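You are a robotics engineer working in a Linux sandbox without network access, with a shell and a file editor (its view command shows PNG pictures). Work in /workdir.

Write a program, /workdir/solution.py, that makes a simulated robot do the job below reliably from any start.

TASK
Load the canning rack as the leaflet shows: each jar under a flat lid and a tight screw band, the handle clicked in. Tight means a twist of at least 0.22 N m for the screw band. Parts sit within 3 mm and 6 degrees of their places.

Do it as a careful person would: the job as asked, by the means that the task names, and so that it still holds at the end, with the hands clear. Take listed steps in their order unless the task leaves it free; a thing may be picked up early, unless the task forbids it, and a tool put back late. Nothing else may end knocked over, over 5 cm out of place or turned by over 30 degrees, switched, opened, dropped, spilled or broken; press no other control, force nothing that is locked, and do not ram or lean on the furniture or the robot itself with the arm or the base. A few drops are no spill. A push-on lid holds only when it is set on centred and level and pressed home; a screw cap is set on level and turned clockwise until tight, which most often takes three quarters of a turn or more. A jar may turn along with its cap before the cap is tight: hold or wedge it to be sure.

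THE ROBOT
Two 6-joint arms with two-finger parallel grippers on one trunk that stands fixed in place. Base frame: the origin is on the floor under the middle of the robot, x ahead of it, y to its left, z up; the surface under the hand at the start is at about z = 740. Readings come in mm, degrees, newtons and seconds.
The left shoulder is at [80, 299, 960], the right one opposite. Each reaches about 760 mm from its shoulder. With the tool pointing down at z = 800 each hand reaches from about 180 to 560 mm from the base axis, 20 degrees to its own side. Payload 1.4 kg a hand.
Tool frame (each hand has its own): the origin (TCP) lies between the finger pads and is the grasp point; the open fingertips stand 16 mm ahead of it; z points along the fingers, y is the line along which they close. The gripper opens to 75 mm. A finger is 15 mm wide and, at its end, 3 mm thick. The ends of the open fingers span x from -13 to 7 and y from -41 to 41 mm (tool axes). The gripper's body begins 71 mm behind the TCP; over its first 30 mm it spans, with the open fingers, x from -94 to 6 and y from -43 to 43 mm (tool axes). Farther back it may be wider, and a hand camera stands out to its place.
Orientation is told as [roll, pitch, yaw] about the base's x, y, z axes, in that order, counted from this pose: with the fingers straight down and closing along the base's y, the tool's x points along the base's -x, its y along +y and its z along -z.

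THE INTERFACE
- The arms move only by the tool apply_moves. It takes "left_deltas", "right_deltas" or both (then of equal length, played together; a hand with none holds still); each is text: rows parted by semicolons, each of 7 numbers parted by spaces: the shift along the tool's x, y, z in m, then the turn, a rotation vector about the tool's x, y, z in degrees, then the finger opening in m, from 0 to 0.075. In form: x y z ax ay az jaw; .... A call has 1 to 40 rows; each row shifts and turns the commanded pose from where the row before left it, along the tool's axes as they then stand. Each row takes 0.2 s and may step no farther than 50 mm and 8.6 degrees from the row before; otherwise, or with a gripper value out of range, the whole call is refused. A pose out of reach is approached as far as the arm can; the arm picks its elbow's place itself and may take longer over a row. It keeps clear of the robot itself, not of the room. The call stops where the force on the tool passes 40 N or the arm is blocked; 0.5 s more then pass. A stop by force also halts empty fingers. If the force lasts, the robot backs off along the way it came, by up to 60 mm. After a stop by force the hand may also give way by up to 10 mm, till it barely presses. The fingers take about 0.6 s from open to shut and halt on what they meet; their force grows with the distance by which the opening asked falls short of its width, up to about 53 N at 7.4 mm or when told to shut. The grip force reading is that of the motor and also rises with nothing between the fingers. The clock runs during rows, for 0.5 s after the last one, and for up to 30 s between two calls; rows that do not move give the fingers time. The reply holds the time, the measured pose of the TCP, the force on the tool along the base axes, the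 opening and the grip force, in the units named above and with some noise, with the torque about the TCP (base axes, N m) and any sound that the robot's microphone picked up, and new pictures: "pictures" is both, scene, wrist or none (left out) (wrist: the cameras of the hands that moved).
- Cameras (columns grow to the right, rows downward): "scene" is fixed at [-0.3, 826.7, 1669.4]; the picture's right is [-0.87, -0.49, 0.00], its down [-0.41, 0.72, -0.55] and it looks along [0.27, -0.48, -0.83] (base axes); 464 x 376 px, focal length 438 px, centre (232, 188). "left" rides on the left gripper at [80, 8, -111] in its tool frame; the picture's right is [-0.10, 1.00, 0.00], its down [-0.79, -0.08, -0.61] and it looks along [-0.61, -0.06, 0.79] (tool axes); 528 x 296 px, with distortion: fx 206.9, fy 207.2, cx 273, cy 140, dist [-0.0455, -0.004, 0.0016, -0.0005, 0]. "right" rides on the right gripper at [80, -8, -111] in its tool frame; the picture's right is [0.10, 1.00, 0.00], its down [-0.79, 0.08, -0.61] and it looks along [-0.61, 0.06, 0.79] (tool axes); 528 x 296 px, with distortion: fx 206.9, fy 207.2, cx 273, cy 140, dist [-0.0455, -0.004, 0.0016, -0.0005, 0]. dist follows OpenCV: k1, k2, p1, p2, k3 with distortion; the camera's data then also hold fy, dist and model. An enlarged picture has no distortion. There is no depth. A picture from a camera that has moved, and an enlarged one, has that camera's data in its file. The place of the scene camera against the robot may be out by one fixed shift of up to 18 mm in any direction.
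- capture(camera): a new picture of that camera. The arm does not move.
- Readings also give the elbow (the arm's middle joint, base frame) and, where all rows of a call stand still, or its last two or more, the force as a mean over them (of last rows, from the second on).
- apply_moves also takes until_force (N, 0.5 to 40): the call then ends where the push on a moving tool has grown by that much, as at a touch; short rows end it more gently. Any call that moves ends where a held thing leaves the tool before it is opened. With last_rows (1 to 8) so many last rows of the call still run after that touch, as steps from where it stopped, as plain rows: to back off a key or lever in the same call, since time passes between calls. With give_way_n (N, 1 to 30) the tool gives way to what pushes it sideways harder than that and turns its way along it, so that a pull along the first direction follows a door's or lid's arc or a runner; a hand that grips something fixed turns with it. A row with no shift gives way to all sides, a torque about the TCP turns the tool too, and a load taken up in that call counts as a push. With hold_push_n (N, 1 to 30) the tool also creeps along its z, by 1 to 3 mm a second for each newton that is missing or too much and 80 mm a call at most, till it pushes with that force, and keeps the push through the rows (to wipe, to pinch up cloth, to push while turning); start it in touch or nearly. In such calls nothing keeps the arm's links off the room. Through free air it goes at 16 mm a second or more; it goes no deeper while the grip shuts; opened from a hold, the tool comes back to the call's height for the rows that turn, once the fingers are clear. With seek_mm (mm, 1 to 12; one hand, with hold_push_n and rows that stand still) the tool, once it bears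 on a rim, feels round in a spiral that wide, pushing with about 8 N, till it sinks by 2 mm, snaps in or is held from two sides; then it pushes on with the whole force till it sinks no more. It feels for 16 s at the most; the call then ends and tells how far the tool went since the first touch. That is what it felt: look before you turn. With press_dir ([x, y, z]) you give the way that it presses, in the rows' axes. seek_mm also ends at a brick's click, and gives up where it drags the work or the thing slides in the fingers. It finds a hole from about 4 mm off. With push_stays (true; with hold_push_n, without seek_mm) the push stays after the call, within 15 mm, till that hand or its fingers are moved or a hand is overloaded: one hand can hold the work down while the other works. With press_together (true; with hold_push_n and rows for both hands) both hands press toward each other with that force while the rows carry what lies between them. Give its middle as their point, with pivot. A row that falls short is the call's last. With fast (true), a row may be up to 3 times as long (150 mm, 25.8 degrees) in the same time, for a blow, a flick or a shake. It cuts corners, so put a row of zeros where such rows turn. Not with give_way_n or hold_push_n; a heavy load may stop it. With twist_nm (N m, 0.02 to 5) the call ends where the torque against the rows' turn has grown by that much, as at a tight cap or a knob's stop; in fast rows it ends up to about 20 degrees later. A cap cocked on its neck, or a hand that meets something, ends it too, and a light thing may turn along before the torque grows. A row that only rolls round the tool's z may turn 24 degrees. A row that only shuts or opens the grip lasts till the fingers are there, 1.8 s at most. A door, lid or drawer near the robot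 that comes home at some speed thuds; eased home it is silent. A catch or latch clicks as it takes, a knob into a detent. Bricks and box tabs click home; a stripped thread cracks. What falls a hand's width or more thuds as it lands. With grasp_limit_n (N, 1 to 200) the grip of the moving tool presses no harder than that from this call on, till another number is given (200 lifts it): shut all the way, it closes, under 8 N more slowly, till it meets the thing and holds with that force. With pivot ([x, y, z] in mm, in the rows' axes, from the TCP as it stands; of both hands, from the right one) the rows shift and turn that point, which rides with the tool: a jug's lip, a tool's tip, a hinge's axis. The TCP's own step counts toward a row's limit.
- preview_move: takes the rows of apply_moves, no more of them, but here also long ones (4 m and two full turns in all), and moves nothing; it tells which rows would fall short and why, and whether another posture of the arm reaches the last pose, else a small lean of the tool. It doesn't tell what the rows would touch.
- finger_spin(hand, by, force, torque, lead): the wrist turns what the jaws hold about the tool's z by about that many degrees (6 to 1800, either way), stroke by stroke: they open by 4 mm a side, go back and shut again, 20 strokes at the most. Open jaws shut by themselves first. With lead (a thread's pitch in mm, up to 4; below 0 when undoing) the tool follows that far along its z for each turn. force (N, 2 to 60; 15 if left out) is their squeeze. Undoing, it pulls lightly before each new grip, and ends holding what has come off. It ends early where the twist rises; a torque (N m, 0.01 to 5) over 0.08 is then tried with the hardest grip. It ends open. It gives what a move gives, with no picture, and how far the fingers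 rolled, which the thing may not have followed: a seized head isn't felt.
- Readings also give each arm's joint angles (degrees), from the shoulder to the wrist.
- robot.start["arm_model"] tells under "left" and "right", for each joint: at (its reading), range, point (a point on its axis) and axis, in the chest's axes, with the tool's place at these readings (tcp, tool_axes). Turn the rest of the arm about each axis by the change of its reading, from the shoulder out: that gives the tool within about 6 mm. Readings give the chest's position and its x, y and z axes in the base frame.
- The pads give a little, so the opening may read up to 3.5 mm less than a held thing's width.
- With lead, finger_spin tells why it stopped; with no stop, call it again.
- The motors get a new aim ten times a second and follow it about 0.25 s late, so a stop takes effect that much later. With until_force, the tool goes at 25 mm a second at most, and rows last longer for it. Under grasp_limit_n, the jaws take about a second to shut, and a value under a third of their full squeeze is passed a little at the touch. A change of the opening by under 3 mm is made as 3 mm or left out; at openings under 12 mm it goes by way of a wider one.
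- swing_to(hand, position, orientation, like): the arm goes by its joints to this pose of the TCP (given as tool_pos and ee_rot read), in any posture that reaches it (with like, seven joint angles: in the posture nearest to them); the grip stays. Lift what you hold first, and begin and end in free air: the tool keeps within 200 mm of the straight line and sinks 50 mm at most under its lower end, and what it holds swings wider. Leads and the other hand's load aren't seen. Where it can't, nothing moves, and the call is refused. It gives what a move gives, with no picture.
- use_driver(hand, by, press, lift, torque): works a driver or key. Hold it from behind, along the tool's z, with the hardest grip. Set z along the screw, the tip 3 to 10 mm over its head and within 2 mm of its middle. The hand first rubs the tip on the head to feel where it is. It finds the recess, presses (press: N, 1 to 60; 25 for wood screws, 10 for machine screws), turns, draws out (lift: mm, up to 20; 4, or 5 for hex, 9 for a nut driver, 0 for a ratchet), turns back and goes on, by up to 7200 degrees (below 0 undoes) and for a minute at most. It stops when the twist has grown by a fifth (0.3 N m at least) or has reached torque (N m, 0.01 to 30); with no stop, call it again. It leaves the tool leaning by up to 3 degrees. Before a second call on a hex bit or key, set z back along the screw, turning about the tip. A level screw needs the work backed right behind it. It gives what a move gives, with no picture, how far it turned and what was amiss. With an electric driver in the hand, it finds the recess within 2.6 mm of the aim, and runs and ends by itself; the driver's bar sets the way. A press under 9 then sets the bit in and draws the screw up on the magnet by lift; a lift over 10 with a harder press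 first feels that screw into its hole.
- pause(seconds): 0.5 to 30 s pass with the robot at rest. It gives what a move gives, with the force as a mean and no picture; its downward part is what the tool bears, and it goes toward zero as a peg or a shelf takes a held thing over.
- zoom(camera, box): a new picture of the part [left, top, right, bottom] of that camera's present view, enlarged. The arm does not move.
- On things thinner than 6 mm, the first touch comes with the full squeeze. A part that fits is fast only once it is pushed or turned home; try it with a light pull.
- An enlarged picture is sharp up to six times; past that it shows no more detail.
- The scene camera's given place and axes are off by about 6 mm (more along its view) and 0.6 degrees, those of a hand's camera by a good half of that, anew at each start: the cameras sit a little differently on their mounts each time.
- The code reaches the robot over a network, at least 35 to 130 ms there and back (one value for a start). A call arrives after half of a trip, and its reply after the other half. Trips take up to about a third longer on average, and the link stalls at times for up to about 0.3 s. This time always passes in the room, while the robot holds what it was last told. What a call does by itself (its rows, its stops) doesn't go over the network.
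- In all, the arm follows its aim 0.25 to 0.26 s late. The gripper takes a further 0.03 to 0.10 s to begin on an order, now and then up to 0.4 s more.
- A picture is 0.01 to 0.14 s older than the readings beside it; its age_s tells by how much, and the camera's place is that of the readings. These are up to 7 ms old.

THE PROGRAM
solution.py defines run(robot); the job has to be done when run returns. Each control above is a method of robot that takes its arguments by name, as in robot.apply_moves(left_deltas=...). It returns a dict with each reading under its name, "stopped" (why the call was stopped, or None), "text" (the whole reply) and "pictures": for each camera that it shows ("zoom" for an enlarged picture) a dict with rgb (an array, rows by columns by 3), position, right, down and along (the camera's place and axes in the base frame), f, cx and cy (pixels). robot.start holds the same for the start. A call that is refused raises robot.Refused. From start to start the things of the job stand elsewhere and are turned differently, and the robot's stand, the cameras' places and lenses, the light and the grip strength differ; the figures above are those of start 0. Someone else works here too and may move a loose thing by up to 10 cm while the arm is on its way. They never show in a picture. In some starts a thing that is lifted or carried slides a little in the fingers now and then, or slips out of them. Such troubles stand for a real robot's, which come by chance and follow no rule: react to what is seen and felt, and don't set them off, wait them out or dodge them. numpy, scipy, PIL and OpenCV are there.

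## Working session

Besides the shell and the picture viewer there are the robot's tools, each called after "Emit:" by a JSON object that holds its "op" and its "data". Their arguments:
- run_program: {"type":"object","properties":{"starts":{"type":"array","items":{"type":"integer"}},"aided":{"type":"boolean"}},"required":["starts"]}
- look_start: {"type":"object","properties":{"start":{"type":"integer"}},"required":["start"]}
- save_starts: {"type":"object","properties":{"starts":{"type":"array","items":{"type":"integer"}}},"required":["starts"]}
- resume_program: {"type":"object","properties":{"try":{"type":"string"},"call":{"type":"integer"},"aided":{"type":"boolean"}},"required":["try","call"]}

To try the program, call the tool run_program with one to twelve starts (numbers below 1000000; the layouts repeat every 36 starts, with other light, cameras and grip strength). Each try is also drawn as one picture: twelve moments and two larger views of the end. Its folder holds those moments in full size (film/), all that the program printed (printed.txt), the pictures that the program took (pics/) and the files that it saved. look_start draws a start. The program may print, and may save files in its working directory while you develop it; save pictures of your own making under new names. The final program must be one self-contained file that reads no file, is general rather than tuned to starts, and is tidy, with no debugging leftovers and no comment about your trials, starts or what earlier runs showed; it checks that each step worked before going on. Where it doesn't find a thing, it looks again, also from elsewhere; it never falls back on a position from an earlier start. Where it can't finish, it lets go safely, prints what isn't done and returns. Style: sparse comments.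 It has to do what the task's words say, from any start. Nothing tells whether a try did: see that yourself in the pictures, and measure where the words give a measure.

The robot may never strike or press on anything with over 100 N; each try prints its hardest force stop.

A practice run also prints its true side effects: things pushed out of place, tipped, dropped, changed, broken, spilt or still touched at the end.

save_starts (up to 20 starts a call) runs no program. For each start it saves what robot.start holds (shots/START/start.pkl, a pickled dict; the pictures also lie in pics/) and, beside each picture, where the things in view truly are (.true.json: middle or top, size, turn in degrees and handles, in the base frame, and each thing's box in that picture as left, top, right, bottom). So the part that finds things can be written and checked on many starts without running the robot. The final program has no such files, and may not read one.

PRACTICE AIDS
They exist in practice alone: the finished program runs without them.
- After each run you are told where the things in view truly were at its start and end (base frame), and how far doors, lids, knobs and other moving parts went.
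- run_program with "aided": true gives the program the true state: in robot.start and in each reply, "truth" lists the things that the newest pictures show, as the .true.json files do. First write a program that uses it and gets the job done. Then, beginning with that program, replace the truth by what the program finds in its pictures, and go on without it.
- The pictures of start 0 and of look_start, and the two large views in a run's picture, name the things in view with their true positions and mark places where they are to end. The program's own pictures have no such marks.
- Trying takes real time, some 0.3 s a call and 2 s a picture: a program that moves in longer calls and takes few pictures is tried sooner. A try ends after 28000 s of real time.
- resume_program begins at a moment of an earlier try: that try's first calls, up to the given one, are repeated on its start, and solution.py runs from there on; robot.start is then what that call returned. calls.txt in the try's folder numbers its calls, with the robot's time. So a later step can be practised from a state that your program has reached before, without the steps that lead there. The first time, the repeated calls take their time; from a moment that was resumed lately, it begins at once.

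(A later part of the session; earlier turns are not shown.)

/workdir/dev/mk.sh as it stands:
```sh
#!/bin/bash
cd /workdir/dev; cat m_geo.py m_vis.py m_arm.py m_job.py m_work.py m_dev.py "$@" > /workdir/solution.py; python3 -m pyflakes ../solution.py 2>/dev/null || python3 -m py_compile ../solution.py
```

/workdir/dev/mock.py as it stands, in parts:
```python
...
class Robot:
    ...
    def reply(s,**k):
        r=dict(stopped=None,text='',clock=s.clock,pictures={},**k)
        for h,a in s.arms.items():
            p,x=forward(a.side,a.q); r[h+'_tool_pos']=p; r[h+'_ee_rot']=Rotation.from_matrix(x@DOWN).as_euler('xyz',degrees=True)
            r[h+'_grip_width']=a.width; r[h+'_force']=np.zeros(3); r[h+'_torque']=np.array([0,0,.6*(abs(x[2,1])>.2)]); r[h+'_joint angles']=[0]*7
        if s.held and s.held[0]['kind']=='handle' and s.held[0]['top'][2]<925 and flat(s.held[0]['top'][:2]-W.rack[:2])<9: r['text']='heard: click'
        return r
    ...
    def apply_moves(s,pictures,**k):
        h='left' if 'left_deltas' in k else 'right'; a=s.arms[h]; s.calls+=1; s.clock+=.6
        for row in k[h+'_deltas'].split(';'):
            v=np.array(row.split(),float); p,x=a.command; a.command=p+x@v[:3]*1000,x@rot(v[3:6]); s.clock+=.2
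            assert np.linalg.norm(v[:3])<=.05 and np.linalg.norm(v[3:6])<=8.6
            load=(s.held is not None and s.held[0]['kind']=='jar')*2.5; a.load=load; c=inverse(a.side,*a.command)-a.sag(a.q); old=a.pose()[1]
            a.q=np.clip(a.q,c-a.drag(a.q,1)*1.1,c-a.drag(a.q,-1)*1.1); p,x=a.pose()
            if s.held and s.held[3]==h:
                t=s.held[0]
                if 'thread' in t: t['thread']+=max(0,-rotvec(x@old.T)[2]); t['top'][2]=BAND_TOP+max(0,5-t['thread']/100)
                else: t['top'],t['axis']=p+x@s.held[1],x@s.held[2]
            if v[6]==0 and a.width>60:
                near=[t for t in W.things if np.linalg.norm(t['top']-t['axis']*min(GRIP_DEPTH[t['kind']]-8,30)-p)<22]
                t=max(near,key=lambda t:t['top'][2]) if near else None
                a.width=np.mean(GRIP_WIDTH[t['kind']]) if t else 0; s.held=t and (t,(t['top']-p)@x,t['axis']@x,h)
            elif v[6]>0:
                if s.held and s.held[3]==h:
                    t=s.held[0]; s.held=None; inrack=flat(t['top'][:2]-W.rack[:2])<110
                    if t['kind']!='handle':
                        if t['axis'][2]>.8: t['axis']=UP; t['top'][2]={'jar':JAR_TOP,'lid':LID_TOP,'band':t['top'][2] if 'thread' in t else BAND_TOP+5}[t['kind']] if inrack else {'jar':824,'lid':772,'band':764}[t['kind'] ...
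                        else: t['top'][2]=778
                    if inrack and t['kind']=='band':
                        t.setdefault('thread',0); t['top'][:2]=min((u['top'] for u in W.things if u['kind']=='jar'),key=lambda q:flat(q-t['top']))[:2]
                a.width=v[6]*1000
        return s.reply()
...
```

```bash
            self.check_hold(arm, arm.look(arm.point(hold.top) + circle(38)))
            if not self.track(self.rack_view(arm).without(arm.point(hold.top) + 1.05 * solid("jar")), least=4 + attempt % 2):
                self.find_rack()
                axes = self.approach(self.ring(k, JAR_TOP), 0, 95)
            foot, ring = hold.foot, self.ring(k, RING_TOP) + [*shift, 0]
            if any(self.stage):
                arm.settle(ring + 52 * UP, foot, axes, 5.0, 9.0, 20.0)
            arm.settle(ring + 7 * UP, foot, axes, 0.8, 3.5, 15.0)
            self.log("over ring", arm.point(foot) - ring)  #D
            arm.move(ring - 14 * UP - axes @ foot, axes, 5.0, 2)
            self.log("in ring", arm.point(foot) - ring)  #D
            if arm.point(foot)[2] < ring[2] - 7:
                break
            arm.rise(30)
        else:
            raise Failed("the jar does not go into its ring")
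        arm.move(self.ring(k, PLATE - 4) - axes @ foot, axes, 6.0, 2)
        self.log("down", arm.point(foot) - self.ring(k, PLATE))  #D
        self.stage[k] = JAR
        self.release(arm)
        arm.rise(60, wait=3)
        found = self.locate(arm, "jar", self.ring(k, JAR_TOP), 8, 3.0)
        if found is None or flat(found[0] - self.ring(k, 0)) > 8:
            self.review(k)

    def over_jar(self, k, below):
        """Carries a lid or band over a jar; gives the top and axis of what is below, and the hand's axes that hold it level."""
        arm, hold = self.left, self.hold
        for _ in range(2):
            guess = self.ring(k, LID_TOP if below == "lid" else JAR_TOP)
            axes = self.approach(guess, 28, 42 + HEIGHT[hold.kind])
            view = arm.look(arm.point(hold.top) + circle(34), guess + circle(40), guess + circle(40, -10))
            self.check_hold(arm, view)
            view = view.without(arm.point(hold.top) + 1.03 * solid(hold.kind))
            centre, own, share = measure(view, below, guess, 12, 3.0)
            self.log("target", below, centre, centre - guess, share, rotvec(own))  #D
            if lean_of(axes @ hold.axis) > 6:
                continue
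            if share > (0.5 if coloured_like(view, below, centre, own) else 0.9):
                return centre, own[:, 2], levelling(axes @ hold.axis) @ axes
            self.find_rack()
        self.review(k)
        raise Failed(f"the {hold.kind} can't be lined up with its jar")

    def retake(self, k, kind, top, axis):
        """Takes a lid or band that sits askew off its jar again."""
        thing = Thing(kind, top, 1.0, axis)
        self.things.append(thing)
        try:
            if self.pick(self.left, thing, TILTS):
                self.stage[k] = JAR if kind == "lid" else LID
        finally:
            self.things = [t for t in self.things if t is not thing]
            if self.hold:
                self.stage[k] = JAR if kind == "lid" else LID
                self.hold.origin = np.mean([t.place for t in self.loose("post")] or [top], 0)
        raise Failed(f"the {kind} sat askew on its jar")

    def load_lid(self, k):
        arm = self.left
        self.fetch("lid", self.ring(k, JAR_TOP))
        hold = self.hold
        mouth, _, axes = self.over_jar(k, "jar")
        tips = max(hold.axis @ (hold.top - [x, 0, 15.5]) for x in (-6, 5))
        rest = mouth + max(2.4, tips) * UP
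        for _ in range(3):
            off = arm.land(rest, hold.top, axes, 6.0, 0.6, 1.0)
            self.log("lid at", tips, off)  #D
            if flat(off) < 1.4 and off[2] < 4:
                break
            rest[2] += np.clip(off[2], -3, 3)
        self.stage[k] = LID
        self.release(arm, 60.0)
        arm.jaw = 75.0
        arm.rise(45, 8.0, 3)
        found = self.locate(arm, "lid", mouth + 2.4 * UP, 14, 3.0)
        self.log("lid off", found and (found[0] - mouth, lean_of(found[1])))  #D
        if found is None:
            self.review(k)
        elif lean_of(found[1]) > 3.5:
            self.retake(k, "lid", *found)

    def load_band(self, k):
        """Hooks the band's low side over the lid, draws it back till it bears there, and lets it down level."""
        arm = self.left
        self.fetch("band", self.ring(k, JAR_TOP))
        lid, axis, axes = self.over_jar(k, "lid")
        if lean_of(axis) > 5:
            self.put_down(arm, self.resting_places())
            self.retake(k, "lid", lid, axis)
        foot = self.hold.foot

        def pose(out, shift, depth, lean):
            leaning = rot(lean * np.cross(UP, out)) @ axes
            return lid + shift * out - depth * UP - leaning @ foot, leaning

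        ahead = polar(1, bearing(axes[:, 1]) - 90)
        out = ahead if arm.reaches(*pose(ahead, 4, -12, 7), 1.0) else -ahead
        off = arm.land(lid + 4 * out - UP, foot, pose(out, 0, 0, 7)[1], 9.0, 0.9, 2.0)
        self.log("hook", out @ ahead, self.hold.tilt, off @ rz(bearing(out)))  #D
        arm.follow([pose(out, shift, 3, 7) for shift in (2, 0, -2)], 1, -3 * UP - 1.2 * out)
        self.log("  drawn", (arm.point(foot) - lid) @ rz(bearing(out)))  #D
        arm.follow([pose(out, -1, depth, lean) for depth, lean in ((4, 5), (6, 3), (7, 1), (8, 0))], 1, -4 * UP - out)
        self.log("  level", (arm.point(foot) - lid) @ rz(bearing(out)))  #D
        arm.move(*pose(out, 0, 8, 0), wait=0, force=-4 * UP)
        arm.wiggle(1.0, 4.0)
        self.log("  wiggled", (arm.point(foot) - lid) @ rz(bearing(out)))  #D
        arm.move(arm.pose()[0], wait=0)
        self.stage[k] = BAND
        self.release(arm, 70.0)
        top = self.check_band(k, lid + 7 * UP)
        self.log("  rests", top - lid)  #D
        self.screw(k, top)

    def check_band(self, k, guess):
        """Where the top of a band on its jar is; it is taken off again if it has not got down to the thread."""
        found = self.locate(self.left, "band", guess, 10, 5.0)
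        if found is None:
            self.left.rise(35)
            self.review(k)
            raise Failed("the band does not show on its jar")
        height, level = found[0][2] - self.ring(k, BAND_TOP)[2], lean_of(found[1]) < 4.5
        if level and height < 3:
            self.stage[k] = THREADED
        elif self.stage[k] == BAND and (height > 9 or not level):
            self.left.rise(35)
            self.retake(k, "band", *found)
        return found[0]

    def band_pose(self, place, yaw, tilt, roll, top):
        """The tool's pose when it holds a band whose jar leans in its ring, standing on the edge of its foot."""
        lean, a = rot(polar(roll, yaw)), np.radians(abs(roll))
        along = place[2] - self.plate - (29.5 - 28 * np.sin(a)) / np.cos(a)
        axes = lean @ tool(yaw, tilt)
        return at_height(place, self.plate + 29.5) + along * lean[:, 2] - axes @ top, axes

    def stroke_range(self, place, tilt, roll=0.0):
        """The yaws between which the hand can turn a band, with the jar leaning sideways by roll."""
        arm, obstacles, ends = self.left, self.obstacles(place), []
        for way in (1, -1):
            turn = -5
            while turn < 95:
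                pose = self.band_pose(place, arm.heading(place) + way * (turn + 5), tilt, roll, grip_point("band", tilt))
                if not arm.reaches(*pose) or self.gap(arm, [pose], obstacles, 66, False) < 6:
                    break
                turn += 5
            ends.append(arm.heading(place) + way * turn)
        return ends

    def swivel(self, place, yaw, tilt, wait):
        """Turns the open hand about a band."""
        arm, top = self.left, grip_point("band", tilt)
        poses = arm.line((arm.point(top), arm.pose()[1]), (place, tool(yaw, tilt)), 12, 8.0)
        arm.follow([(p - axes @ top, axes) for p, axes in poses], wait)

    def surround(self, k, place, yaw, tilt):
        """Brings the open fingers round a band on its jar; gives where its top truly is."""
        arm, top, axes = self.left, grip_point("band", tilt), tool(yaw, tilt)
        if np.linalg.norm(arm.point(top) - place) < 14:
            self.swivel(place, yaw, tilt, 3)
        else:
            arm.jaw = 75.0
            self.travel(arm, place + 35 * UP - axes @ top, axes)
        return self.check_band(k, place)

    def take_band(self, place, yaw, tilt):
        """Grips a band on its jar; gives where its top lies in the tool's axes."""
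        arm, top = self.left, grip_point("band", tilt)
        if np.linalg.norm(arm.point(top) - place) > 7 or abs(rotvec(arm.pose()[1] @ tool(yaw, tilt).T)).max() > 5:
            self.swivel(place, yaw, tilt, 2)
        arm.trim(place, top, 1.3, 2.0, 3)
        self.log("regrip", arm.point(top) - place)  #D
        arm.grip(0.0)
        if not self.holding(arm, "band"):
            raise Failed("the fingers missed the band on its jar")
        p, axes = arm.pose()
        return (place - p) @ axes * [1, 0, 1]

    def screw(self, k, place=None):
        """Turns a band down its thread stroke by stroke, till it is seated and then tight."""
        arm, seat = self.left, self.ring(k, BAND_TOP)
        ranges = {tilt: self.stroke_range(seat, tilt) for tilt in TILTS}
        tilt = max(ranges, key=lambda t: ranges[t][0] - ranges[t][1] - 1.5 * abs(t - 5))
        (start, end), place, last = ranges[tilt], seat + 3 * UP if place is None else place, 99
        self.log("strokes", tilt, start - end)  #D
        for _ in range(int(1500 / max(start - end, 90))):
            place = self.surround(k, place, start, tilt)
            height = place[2] - seat[2]
            self.log("band height", height)  #D
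            if height < 0.8 or (height < 3 and last - height < (start - end) / 250):
                if self.tighten(k, place):
                    return
                place = self.surround(k, place, start, tilt)
            top, last = self.take_band(place, start, tilt), height
            place = place - np.clip(height, 0, (start - end) / 80) * UP
            yaws = np.linspace(start, end, int((start - end) / 7.5) + 2)[1:]
            arm.follow([self.band_pose(place, yaw, tilt, 0, top) for yaw in yaws], 1, -12 * UP)
            self.log("stroke", arm.point(top) - place, self.twist(top))  #D
            arm.move(arm.pose()[0], wait=0)
            self.release(arm, 70.0)
        raise Failed("the band does not go down its thread")

    def twist(self, top):
        """The torque that the hand feels about the band."""
        reply, axes = self.left.reply, self.left.pose()[1]
        return np.array(reply["left_torque"]) - np.cross(axes @ top, reply["left_force"]) / 1000

    def tighten(self, k, place):
        """Wedges the jar by leaning it in its ring, so that it can't turn along, and twists the band."""
        arm = self.left
        plans = [(min(a - b, 80) - 0.5 * abs(tilt - 5), tilt, way, (a + b) / 2, min(a - b, 80) / 2)
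                 for tilt in TILTS for way in (1, -1) for a, b in [self.stroke_range(place, tilt, 16 * way)]]
        _, tilt, way, middle, half = max(plans)
        start, end = middle + half, middle - half
        self.log("wedge plan", tilt, way, start - end)  #D
        top = self.take_band(place, start, tilt)
        self.log("before", self.peek(place))  #D
        yaw, moment, twist = start - 10, 0.0, 0.0
        arm.follow([self.band_pose(place, start - 10 * t, tilt, 13 * way * t, top) for t in np.linspace(0.2, 1, 5)], 1, -12 * UP)
        while twist < TWIST and yaw > end + 12:
            axis = arm.pose()[1] @ (UP @ tool(0, tilt))
            roll, moment, yaw = way * np.clip(lean_of(axis) + 1, 14, 19), min(moment + 0.15, 0.75), yaw - 4
            arm.follow([self.band_pose(place, y, tilt, roll, top) for y in (yaw + 2, yaw)], 1, -12 * UP, polar(way * moment, yaw))
            twist = self.twist(top) @ axis
            self.log("wedge", yaw - start, lean_of(axis), twist, self.peek(place))  #D
        arm.follow([self.band_pose(place, yaw - 12 * t * t, tilt, 13 * way * (1 - t), top) for t in np.linspace(0.1, 1, 7)], 1, -5 * UP)
        arm.move(place - tool(yaw - 14, tilt) @ top, tool(yaw - 14, tilt), wait=1)
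        self.release(arm, 70.0)
        if twist < TWIST:
            return False
        arm.jaw = 75.0
        arm.rise(40, 12.0, 3)
        found = self.locate(arm, "band", place, 12)
        self.log("tight", found and (found[0] - self.ring(k, BAND_TOP), lean_of(found[1])), self.peek(place))  #D
        if found and lean_of(found[1]) < 4 and found[0][2] < self.ring(k, BAND_TOP)[2] + 3:
            self.stage[k] = TIGHT
        return self.stage[k] == TIGHT

    def find_socket(self, yaw):
        """Looks past the held rod for the hole in the middle of the rack."""
        arm, hold = self.left, self.hold
        axes = tool(yaw, hold.tilt)
        for attempt, aside in enumerate((16, -24, 28, -12)):
            self.travel(arm, self.socket() + rz(yaw) @ [min(25 - 3 * hold.tilt, 0), aside, 80] - axes @ hold.foot, axes)
            self.track(self.rack_view(arm, 125))
            hole = measure_socket(arm.look(self.socket() + circle(24)), self.socket())
            self.log("socket", hole is not None and hole - self.socket())  #D
            if hole is not None:
                return hole
            if attempt == 1:
                self.find_rack()
        self.find_rack()
        return self.socket()

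    def push_home(self, hole, tip, axes):
        """Pushes ever harder, as long as the rod stays in the socket, till it is heard to snap in."""
        arm = self.left
        for force in (8, 12, 16, 20, 25):
            p = arm.point(tip)
            arm.follow([(p - depth * UP - axes @ tip, axes) for depth in (2, 4)], 2, -force * UP)
            self.log("push", force, arm.point(tip) - hole, arm.snapped)  #D
            if arm.snapped or flat(arm.point(tip) - hole) > 9:
                break
        arm.move(arm.pose()[0], wait=1)

    def load_handle(self):
        arm = self.left
        self.fetch("handle", self.socket() + 170 * UP)
        hold, tip, level = self.hold, self.hold.foot, None
        yaw = self.stance(arm, "handle", self.socket() + 170 * UP, [hold.tilt], 20, 64, top=hold.top)[1]
        hole, axes = self.find_socket(yaw), tool(yaw, hold.tilt)
        self.travel(arm, hole + 28 * UP - axes @ tip, axes)
        view = arm.look(arm.point(tip) + circle(18, -8), arm.point(tip) + circle(18, 70))
        seen, share = measure_rod(view, arm.point(tip), axes @ hold.axis)
        self.log("rod", hold.tilt, (seen - arm.point(tip)) @ rz(yaw), share, view.free(view.project(seen - 8 * UP)))  #D
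        if share > 0.6:
            shift = (seen - arm.point(tip)) @ rz(yaw) * [view.free(view.project(seen - 8 * UP)), 1, 0]
            tip = tip + (rz(yaw) @ shift) @ axes
        arm.snapped = False
        for shift in [np.zeros(3)] + sorted(lattice(2.2, 6.6, 2.2, 0), key=lambda s: np.hypot(s[0], 1.8 * s[1])):
            spot = hole + rz(yaw) @ shift + (level or 0) * UP
            off = arm.land(spot, tip, axes, 5.0 if level else 10.0, 0.5, 2.5) + spot - hole
            arm.wiggle(1.5, 7.0)
            depth = (arm.point(tip) - hole)[2]
            self.log("land", shift, off @ rz(yaw), depth)  #D
            if depth < min(level or 0, off[2]) - 4 or depth < -9:
                self.push_home(hole, tip, axes)
                if arm.snapped:
                    return self.leave_handle()
                arm.rise(40, 8.0)
            else:
                level = level or off[2]
            if not self.holding(arm, "handle"):
                break
        raise Failed("the handle does not go into its socket")

    def leave_handle(self):
        self.handle_in = True
        self.things.append(Thing("handle", at_height(self.rack, KNOB_TOP)))
        self.release(self.left)
        self.left.rise(60)

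    def review(self, k):
        """Looks what a ring holds, and takes that as its stage."""
        arm, seen = self.left, EMPTY
        self.find_rack()
        for yaw in (0, 45, -45):
            top = self.ring(k, JAR_TOP)
            self.aim_at(arm, top, yaw, 0, 200, JAR_TOP + (110 if self.hold else 50))
            view = arm.look(top + circle(48, 8), top + circle(48, -10))
            for stage, kind, z in ((BAND, "band", BAND_TOP + 3), (LID, "lid", LID_TOP), (JAR, "jar", JAR_TOP)):
                centre, axes, share = measure(view, kind, self.ring(k, z), 10)
                if share > 0.55 and coloured_like(view, kind, centre, axes, True):
                    seen = max(seen, stage)
            if seen >= min(self.stage[k], BAND):
                break
        self.log("review", k, self.stage[k], seen)  #D
        if seen != min(self.stage[k], BAND):
            self.stage[k] = seen

    def step(self):
        """Does the next thing that the leaflet asks for; far rings come before near ones."""
        if not self.prepared:
            return self.prepare()
        k = min(range(6), key=lambda k: (min(self.stage[k], LID) + (self.stage[k] == TIGHT), -self.stage[k],
                                         -self.left.distance(self.ring(k, 0))))
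        self.save(); self.log("==", k, self.stage)  #D
        if self.stage[k] == TIGHT:
            return self.load_handle()
        (self.load_jar, self.load_lid, self.load_band, self.screw, self.screw)[self.stage[k]](k)

    def work(self):
        """Goes on step by step; gives the reason if it gets no further."""
        best, troubles = 0, 0
        while not self.handle_in:
            try:
                self.step()
                reason = "the steps do not hold"
            except (Failed, self.left.robot.Refused) as trouble:
                reason = str(trouble)
                self.log("TROUBLE", reason)  #D
                if self.hold and self.hold.kind == "handle" and self.left.snapped:
                    self.attempt(self.leave_handle)
                else:
                    self.attempt(self.recover)
            progress = sum(self.stage) + self.prepared
            best, troubles = max(best, progress), 0 if progress > best else troubles + 1
            if troubles > 7:
                return reason

    def attempt(self, action):
        try:
            action()
        except (Failed, self.left.robot.Refused) as trouble:
            self.log("TROUBLE in", action.__name__, trouble)  #D
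            return False
        return True

    def withdraw(self):
        """Puts down what is still held and takes the hand clear."""
        arm = self.working
        if self.hold:
            self.attempt(lambda: self.put_down(arm, self.resting_places()))
        if arm.jaw < 75:
            self.attempt(lambda: self.release(arm))
        self.attempt(lambda: self.park(arm))

    def missing(self):
        counts = [(sum(s < stage for s in self.stage), what) for stage, what in
                  ((JAR, "jars to load"), (LID, "lids to set on"), (TIGHT, "bands to screw tight"))]
        return [f"{n} {what}" for n, what in counts if n] + ["the handle to click in"] * (not self.handle_in)


def run(robot):
    job = Job(robot)
    job = begin(robot)  #D
    reason = job.work()
    job.withdraw()
    job.log("end", job.stage, job.handle_in)  #D
    if not job.handle_in:
        print(f"Not done, as {reason}. Still left: {', '.join(job.missing())}.")
E
python3 - <<'E'
def sub(f,a,b):
    s=open(f).read(); assert s.count(a)==1,(f,a,s.count(a)); open(f,'w').write(s.replace(a,b))
sub('m_job.py','across=None, top=None):','across=None, top=None, slack=0.0):')
sub('m_job.py','and arm.reaches(p, axes) and arm.reaches(p + lift * UP, axes, 0):\n                    gap','and arm.reaches(p, axes, 3 + slack / 3) and arm.reaches(p + lift * UP, axes, slack / 3):\n                    gap')
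sub('m_work.py','''            if self.pick(self.left, thing, TILTS):
                self.stage[k] = JAR if kind == "lid" else LID
''','''            self.pick(self.left, thing, TILTS)
''')
sub('m_work.py','30, 64, slack=6)]','30, 64, margin=5.0)]')
sub('m_job.py','top=None, slack=0.0):','top=None, margin=3.0):')
sub('m_job.py','arm.reaches(p, axes, 3 + slack / 3) and arm.reaches(p + lift * UP, axes, slack / 3)','arm.reaches(p, axes, margin) and arm.reaches(p + lift * UP, axes, margin - 3)')
E
sed -n '80,200p' mock.py
```

```text
def track_rack(view,rack,within,turn): return W.rack,PLATE,15
def measure_socket(view,g): return at_height(W.rack,SOCKET_TOP),1.
def measure_rod(view,tip,axis): return tip,1.
def cal(self): self.rack=W.rack.copy()
def calr(self): self.search(RIGHT_VIEWS[:4],('lid','band'),lambda:False)
Table.calibrate_left,Table.calibrate_right=cal,calr
for n in map(int,sys.argv[1:]):
    layout(n); r=Robot(n); t=time.time()
    if 'LOG' in globals(): LOG.write(f'######## {n}\n')
    run(r)
    print(n,'clock %.0f calls %d cpu %.0f'%(r.clock,r.calls,time.time()-t),'in rack',{k:sum(t['kind']==k and flat(t['top'][:2]-W.rack[:2])<95 for t in W.things) for k in ('jar','lid','band','handle')},flush=True)
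```

```bash
cd /workdir/dev; sed -i 's/def measure_socket(view,g): return at_height(W.rack,SOCKET_TOP),1./def measure_socket(view,g): return at_height(W.rack,SOCKET_TOP)/; s/heard: click/heard: snap/' mock.py; sed -i "s/a.load=load; c=/c=/" mock.py; ./mk.sh; (time python3 mock.py 2 1) 2>&1 | tail -20; grep -E "TROUBLE|land|push|==" /tmp/mock/notes.txt | head -60
```

```text
Not done, as the jar does not go into its ring. Still left: 6 jars to load, 6 lids to set on, 6 bands to screw tight, the handle to click in.
2 clock 909 calls 558 cpu 4 in rack {'jar': np.int64(0), 'lid': np.int64(0), 'band': np.int64(0), 'handle': np.int64(0)}
Not done, as the jar does not go into its ring. Still left: 6 jars to load, 6 lids to set on, 6 bands to screw tight, the handle to click in.
1 clock 773 calls 503 cpu 4 in rack {'jar': np.int64(0), 'lid': np.int64(0), 'band': np.int64(0), 'handle': np.int64(0)}

real	0m8.411s
user	0m8.389s
sys	0m0.103s
19 24s == 5 (0 0 0 0 0 0)
97 132s TROUBLE the jar does not go into its ring
99 134s == 5 (0 0 0 0 0 0)
171 230s TROUBLE the jar does not go into its ring
173 232s == 5 (0 0 0 0 0 0)
259 352s TROUBLE the jar does not go into its ring
261 354s == 5 (0 0 0 0 0 0)
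333 450s TROUBLE the jar does not go into its ring
335 452s == 5 (0 0 0 0 0 0)
421 572s TROUBLE the jar does not go into its ring
423 575s == 5 (0 0 0 0 0 0)
495 670s TROUBLE the jar does not go into its ring
497 673s == 5 (0 0 0 0 0 0)
583 792s TROUBLE the jar does not go into its ring
585 795s == 5 (0 0 0 0 0 0)
657 890s TROUBLE the jar does not go into its ring
19 24s == 0 (0 0 0 0 0 0)
88 113s TROUBLE the jar does not go into its ring
90 115s == 0 (0 0 0 0 0 0)
156 194s TROUBLE the jar does not go into its ring
158 196s == 0 (0 0 0 0 0 0)
237 300s TROUBLE the jar does not go into its ring
239 302s == 0 (0 0 0 0 0 0)
305 381s TROUBLE the jar does not go into its ring
307 383s == 0 (0 0 0 0 0 0)
386 487s TROUBLE the jar does not go into its ring
388 489s == 0 (0 0 0 0 0 0)
454 568s TROUBLE the jar does not go into its ring
456 570s == 0 (0 0 0 0 0 0)
535 674s TROUBLE the jar does not go into its ring
537 676s == 0 (0 0 0 0 0 0)
603 755s TROUBLE the jar does not go into its ring
```

```bash
cd /workdir/dev; sed -i "s/\*2.5; c=/*2.5; a.load=load; c=/" mock.py; (time python3 mock.py 2 1) 2>&1 | tail -20; grep -E "TROUBLE|land|push|hook|drawn|level|wiggled|rests" /tmp/mock/notes.txt | tail -40
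```

```text
2 clock 978 calls 505 cpu 6 in rack {'jar': np.int64(6), 'lid': np.int64(6), 'band': np.int64(6), 'handle': np.int64(1)}
1 clock 1013 calls 496 cpu 9 in rack {'jar': np.int64(6), 'lid': np.int64(6), 'band': np.int64(6), 'handle': np.int64(1)}

real	0m14.911s
user	0m15.032s
sys	0m0.064s
498 771s   rests [0.5 0.0 7.9]
544 862s hook 1.00 10.09 [-1.3 -0.2 -3.9]
545 863s   drawn [-14.9 0.8 -13.6]
546 865s   level [-17.5 0.0 -22.5]
548 867s   wiggled [-7.5 -2.4 -26.7]
551 869s   rests [0.5 0.2 7.9]
608 971s land [0.00 0.00 0.00] [-0.7 0.3 -4.2] -25.63
609 972s push 8 [-64.0 2.6 -62.5] True
264 388s hook 1.00 44.04 [-1.3 -1.9 -4.8]
265 390s   drawn [-18.7 -6.8 -21.2]
266 391s   level [-26.2 -11.3 -34.5]
268 394s   wiggled [-29.4 -16.0 -42.0]
271 396s   rests [0.4 0.0 7.9]
318 490s hook 1.00 34.10 [-1.0 -0.2 -4.4]
319 492s   drawn [-21.2 0.8 -20.1]
320 493s   level [-30.1 0.0 -32.4]
322 496s   wiggled [-31.3 -2.4 -37.9]
325 498s   rests [0.4 -0.5 7.9]
370 586s hook 1.00 30.11 [-0.8 -0.4 -3.4]
371 588s   drawn [-20.3 1.2 -16.3]
372 589s   level [-28.1 0.2 -27.1]
374 592s   wiggled [-27.1 -2.2 -30.9]
377 594s   rests [0.5 0.2 7.9]
424 685s hook 1.00 20.11 [-1.0 0.7 -3.4]
425 686s   drawn [-19.7 1.0 -13.7]
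426 688s   level [-23.3 0.2 -22.9]
428 690s   wiggled [-17.6 -2.4 -26.1]
431 692s   rests [0.5 0.1 7.9]
475 779s hook 1.00 10.11 [-1.1 0.4 -2.4]
476 781s   drawn [-15.0 0.4 -9.4]
477 782s   level [-17.1 0.0 -17.0]
479 785s   wiggled [-6.7 -2.2 -20.0]
482 786s   rests [0.5 0.2 7.9]
543 903s hook 1.00 10.03 [-1.1 0.8 -2.4]
544 905s   drawn [-15.0 0.5 -9.2]
545 906s   level [-17.0 0.1 -16.8]
547 909s   wiggled [-6.6 -2.3 -19.8]
550 910s   rests [0.5 0.1 7.9]
601 1006s land [0.00 0.00 0.00] [-0.8 0.2 -2.7] -15.40
602 1007s push 8 [-33.1 0.7 -38.7] True
```

```bash
cd /workdir/dev; ls ../shots | tr '\n' ' '; (python3 mock.py 0 3 4 5 6 7 8 9 10 > /tmp/m1.txt 2>&1; grep -c TROUBLE /tmp/mock/notes.txt; grep TROUBLE /tmp/mock/notes.txt | head -5;  python3 mock.py 11 12 13 14 15 16 17 18 19 >/tmp/m2.txt 2>&1; grep -E "TROUBLE|####" /tmp/mock/notes.txt | head -30); cat /tmp/m1.txt /tmp/m2.txt | sed 's/np.int64//g'
```

```text
0 1 10 11 12 13 14 15 16 17 18 19 2 3 4 5 6 7 8 9 0
######## 11
######## 12
######## 13
######## 14
######## 15
######## 16
######## 17
######## 18
601 954s TROUBLE the band does not show on its jar
665 1036s TROUBLE no band is to be seen
729 1120s TROUBLE no band is to be seen
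793 1204s TROUBLE no band is to be seen
857 1287s TROUBLE no band is to be seen
921 1371s TROUBLE no band is to be seen
985 1455s TROUBLE no band is to be seen
1049 1539s TROUBLE no band is to be seen
######## 19
0 clock 921 calls 449 cpu 6 in rack {'jar': (6), 'lid': (6), 'band': (6), 'handle': (1)}
3 clock 932 calls 452 cpu 5 in rack {'jar': (6), 'lid': (6), 'band': (6), 'handle': (1)}
4 clock 1036 calls 515 cpu 9 in rack {'jar': (6), 'lid': (6), 'band': (6), 'handle': (1)}
5 clock 953 calls 471 cpu 6 in rack {'jar': (6), 'lid': (6), 'band': (6), 'handle': (1)}
6 clock 976 calls 480 cpu 7 in rack {'jar': (6), 'lid': (6), 'band': (6), 'handle': (1)}
7 clock 1033 calls 523 cpu 7 in rack {'jar': (6), 'lid': (6), 'band': (6), 'handle': (1)}
8 clock 940 calls 463 cpu 6 in rack {'jar': (6), 'lid': (6), 'band': (6), 'handle': (1)}
9 clock 935 calls 462 cpu 7 in rack {'jar': (6), 'lid': (6), 'band': (6), 'handle': (1)}
10 clock 1008 calls 492 cpu 10 in rack {'jar': (6), 'lid': (6), 'band': (6), 'handle': (1)}
11 clock 922 calls 451 cpu 6 in rack {'jar': (6), 'lid': (6), 'band': (6), 'handle': (1)}
12 clock 1032 calls 505 cpu 7 in rack {'jar': (6), 'lid': (6), 'band': (6), 'handle': (1)}
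13 clock 957 calls 465 cpu 6 in rack {'jar': (6), 'lid': (6), 'band': (6), 'handle': (1)}
14 clock 977 calls 475 cpu 7 in rack {'jar': (6), 'lid': (6), 'band': (6), 'handle': (1)}
15 clock 945 calls 465 cpu 6 in rack {'jar': (6), 'lid': (6), 'band': (6), 'handle': (1)}
16 clock 1090 calls 550 cpu 11 in rack {'jar': (6), 'lid': (6), 'band': (6), 'handle': (1)}
17 clock 924 calls 457 cpu 6 in rack {'jar': (6), 'lid': (6), 'band': (6), 'handle': (1)}
Not done, as no band is to be seen. Still left: 1 bands to screw tight, the handle to click in.
18 clock 1542 calls 688 cpu 12 in rack {'jar': (6), 'lid': (6), 'band': (5), 'handle': (0)}
19 clock 922 calls 455 cpu 7 in rack {'jar': (6), 'lid': (6), 'band': (6), 'handle': (1)}
```

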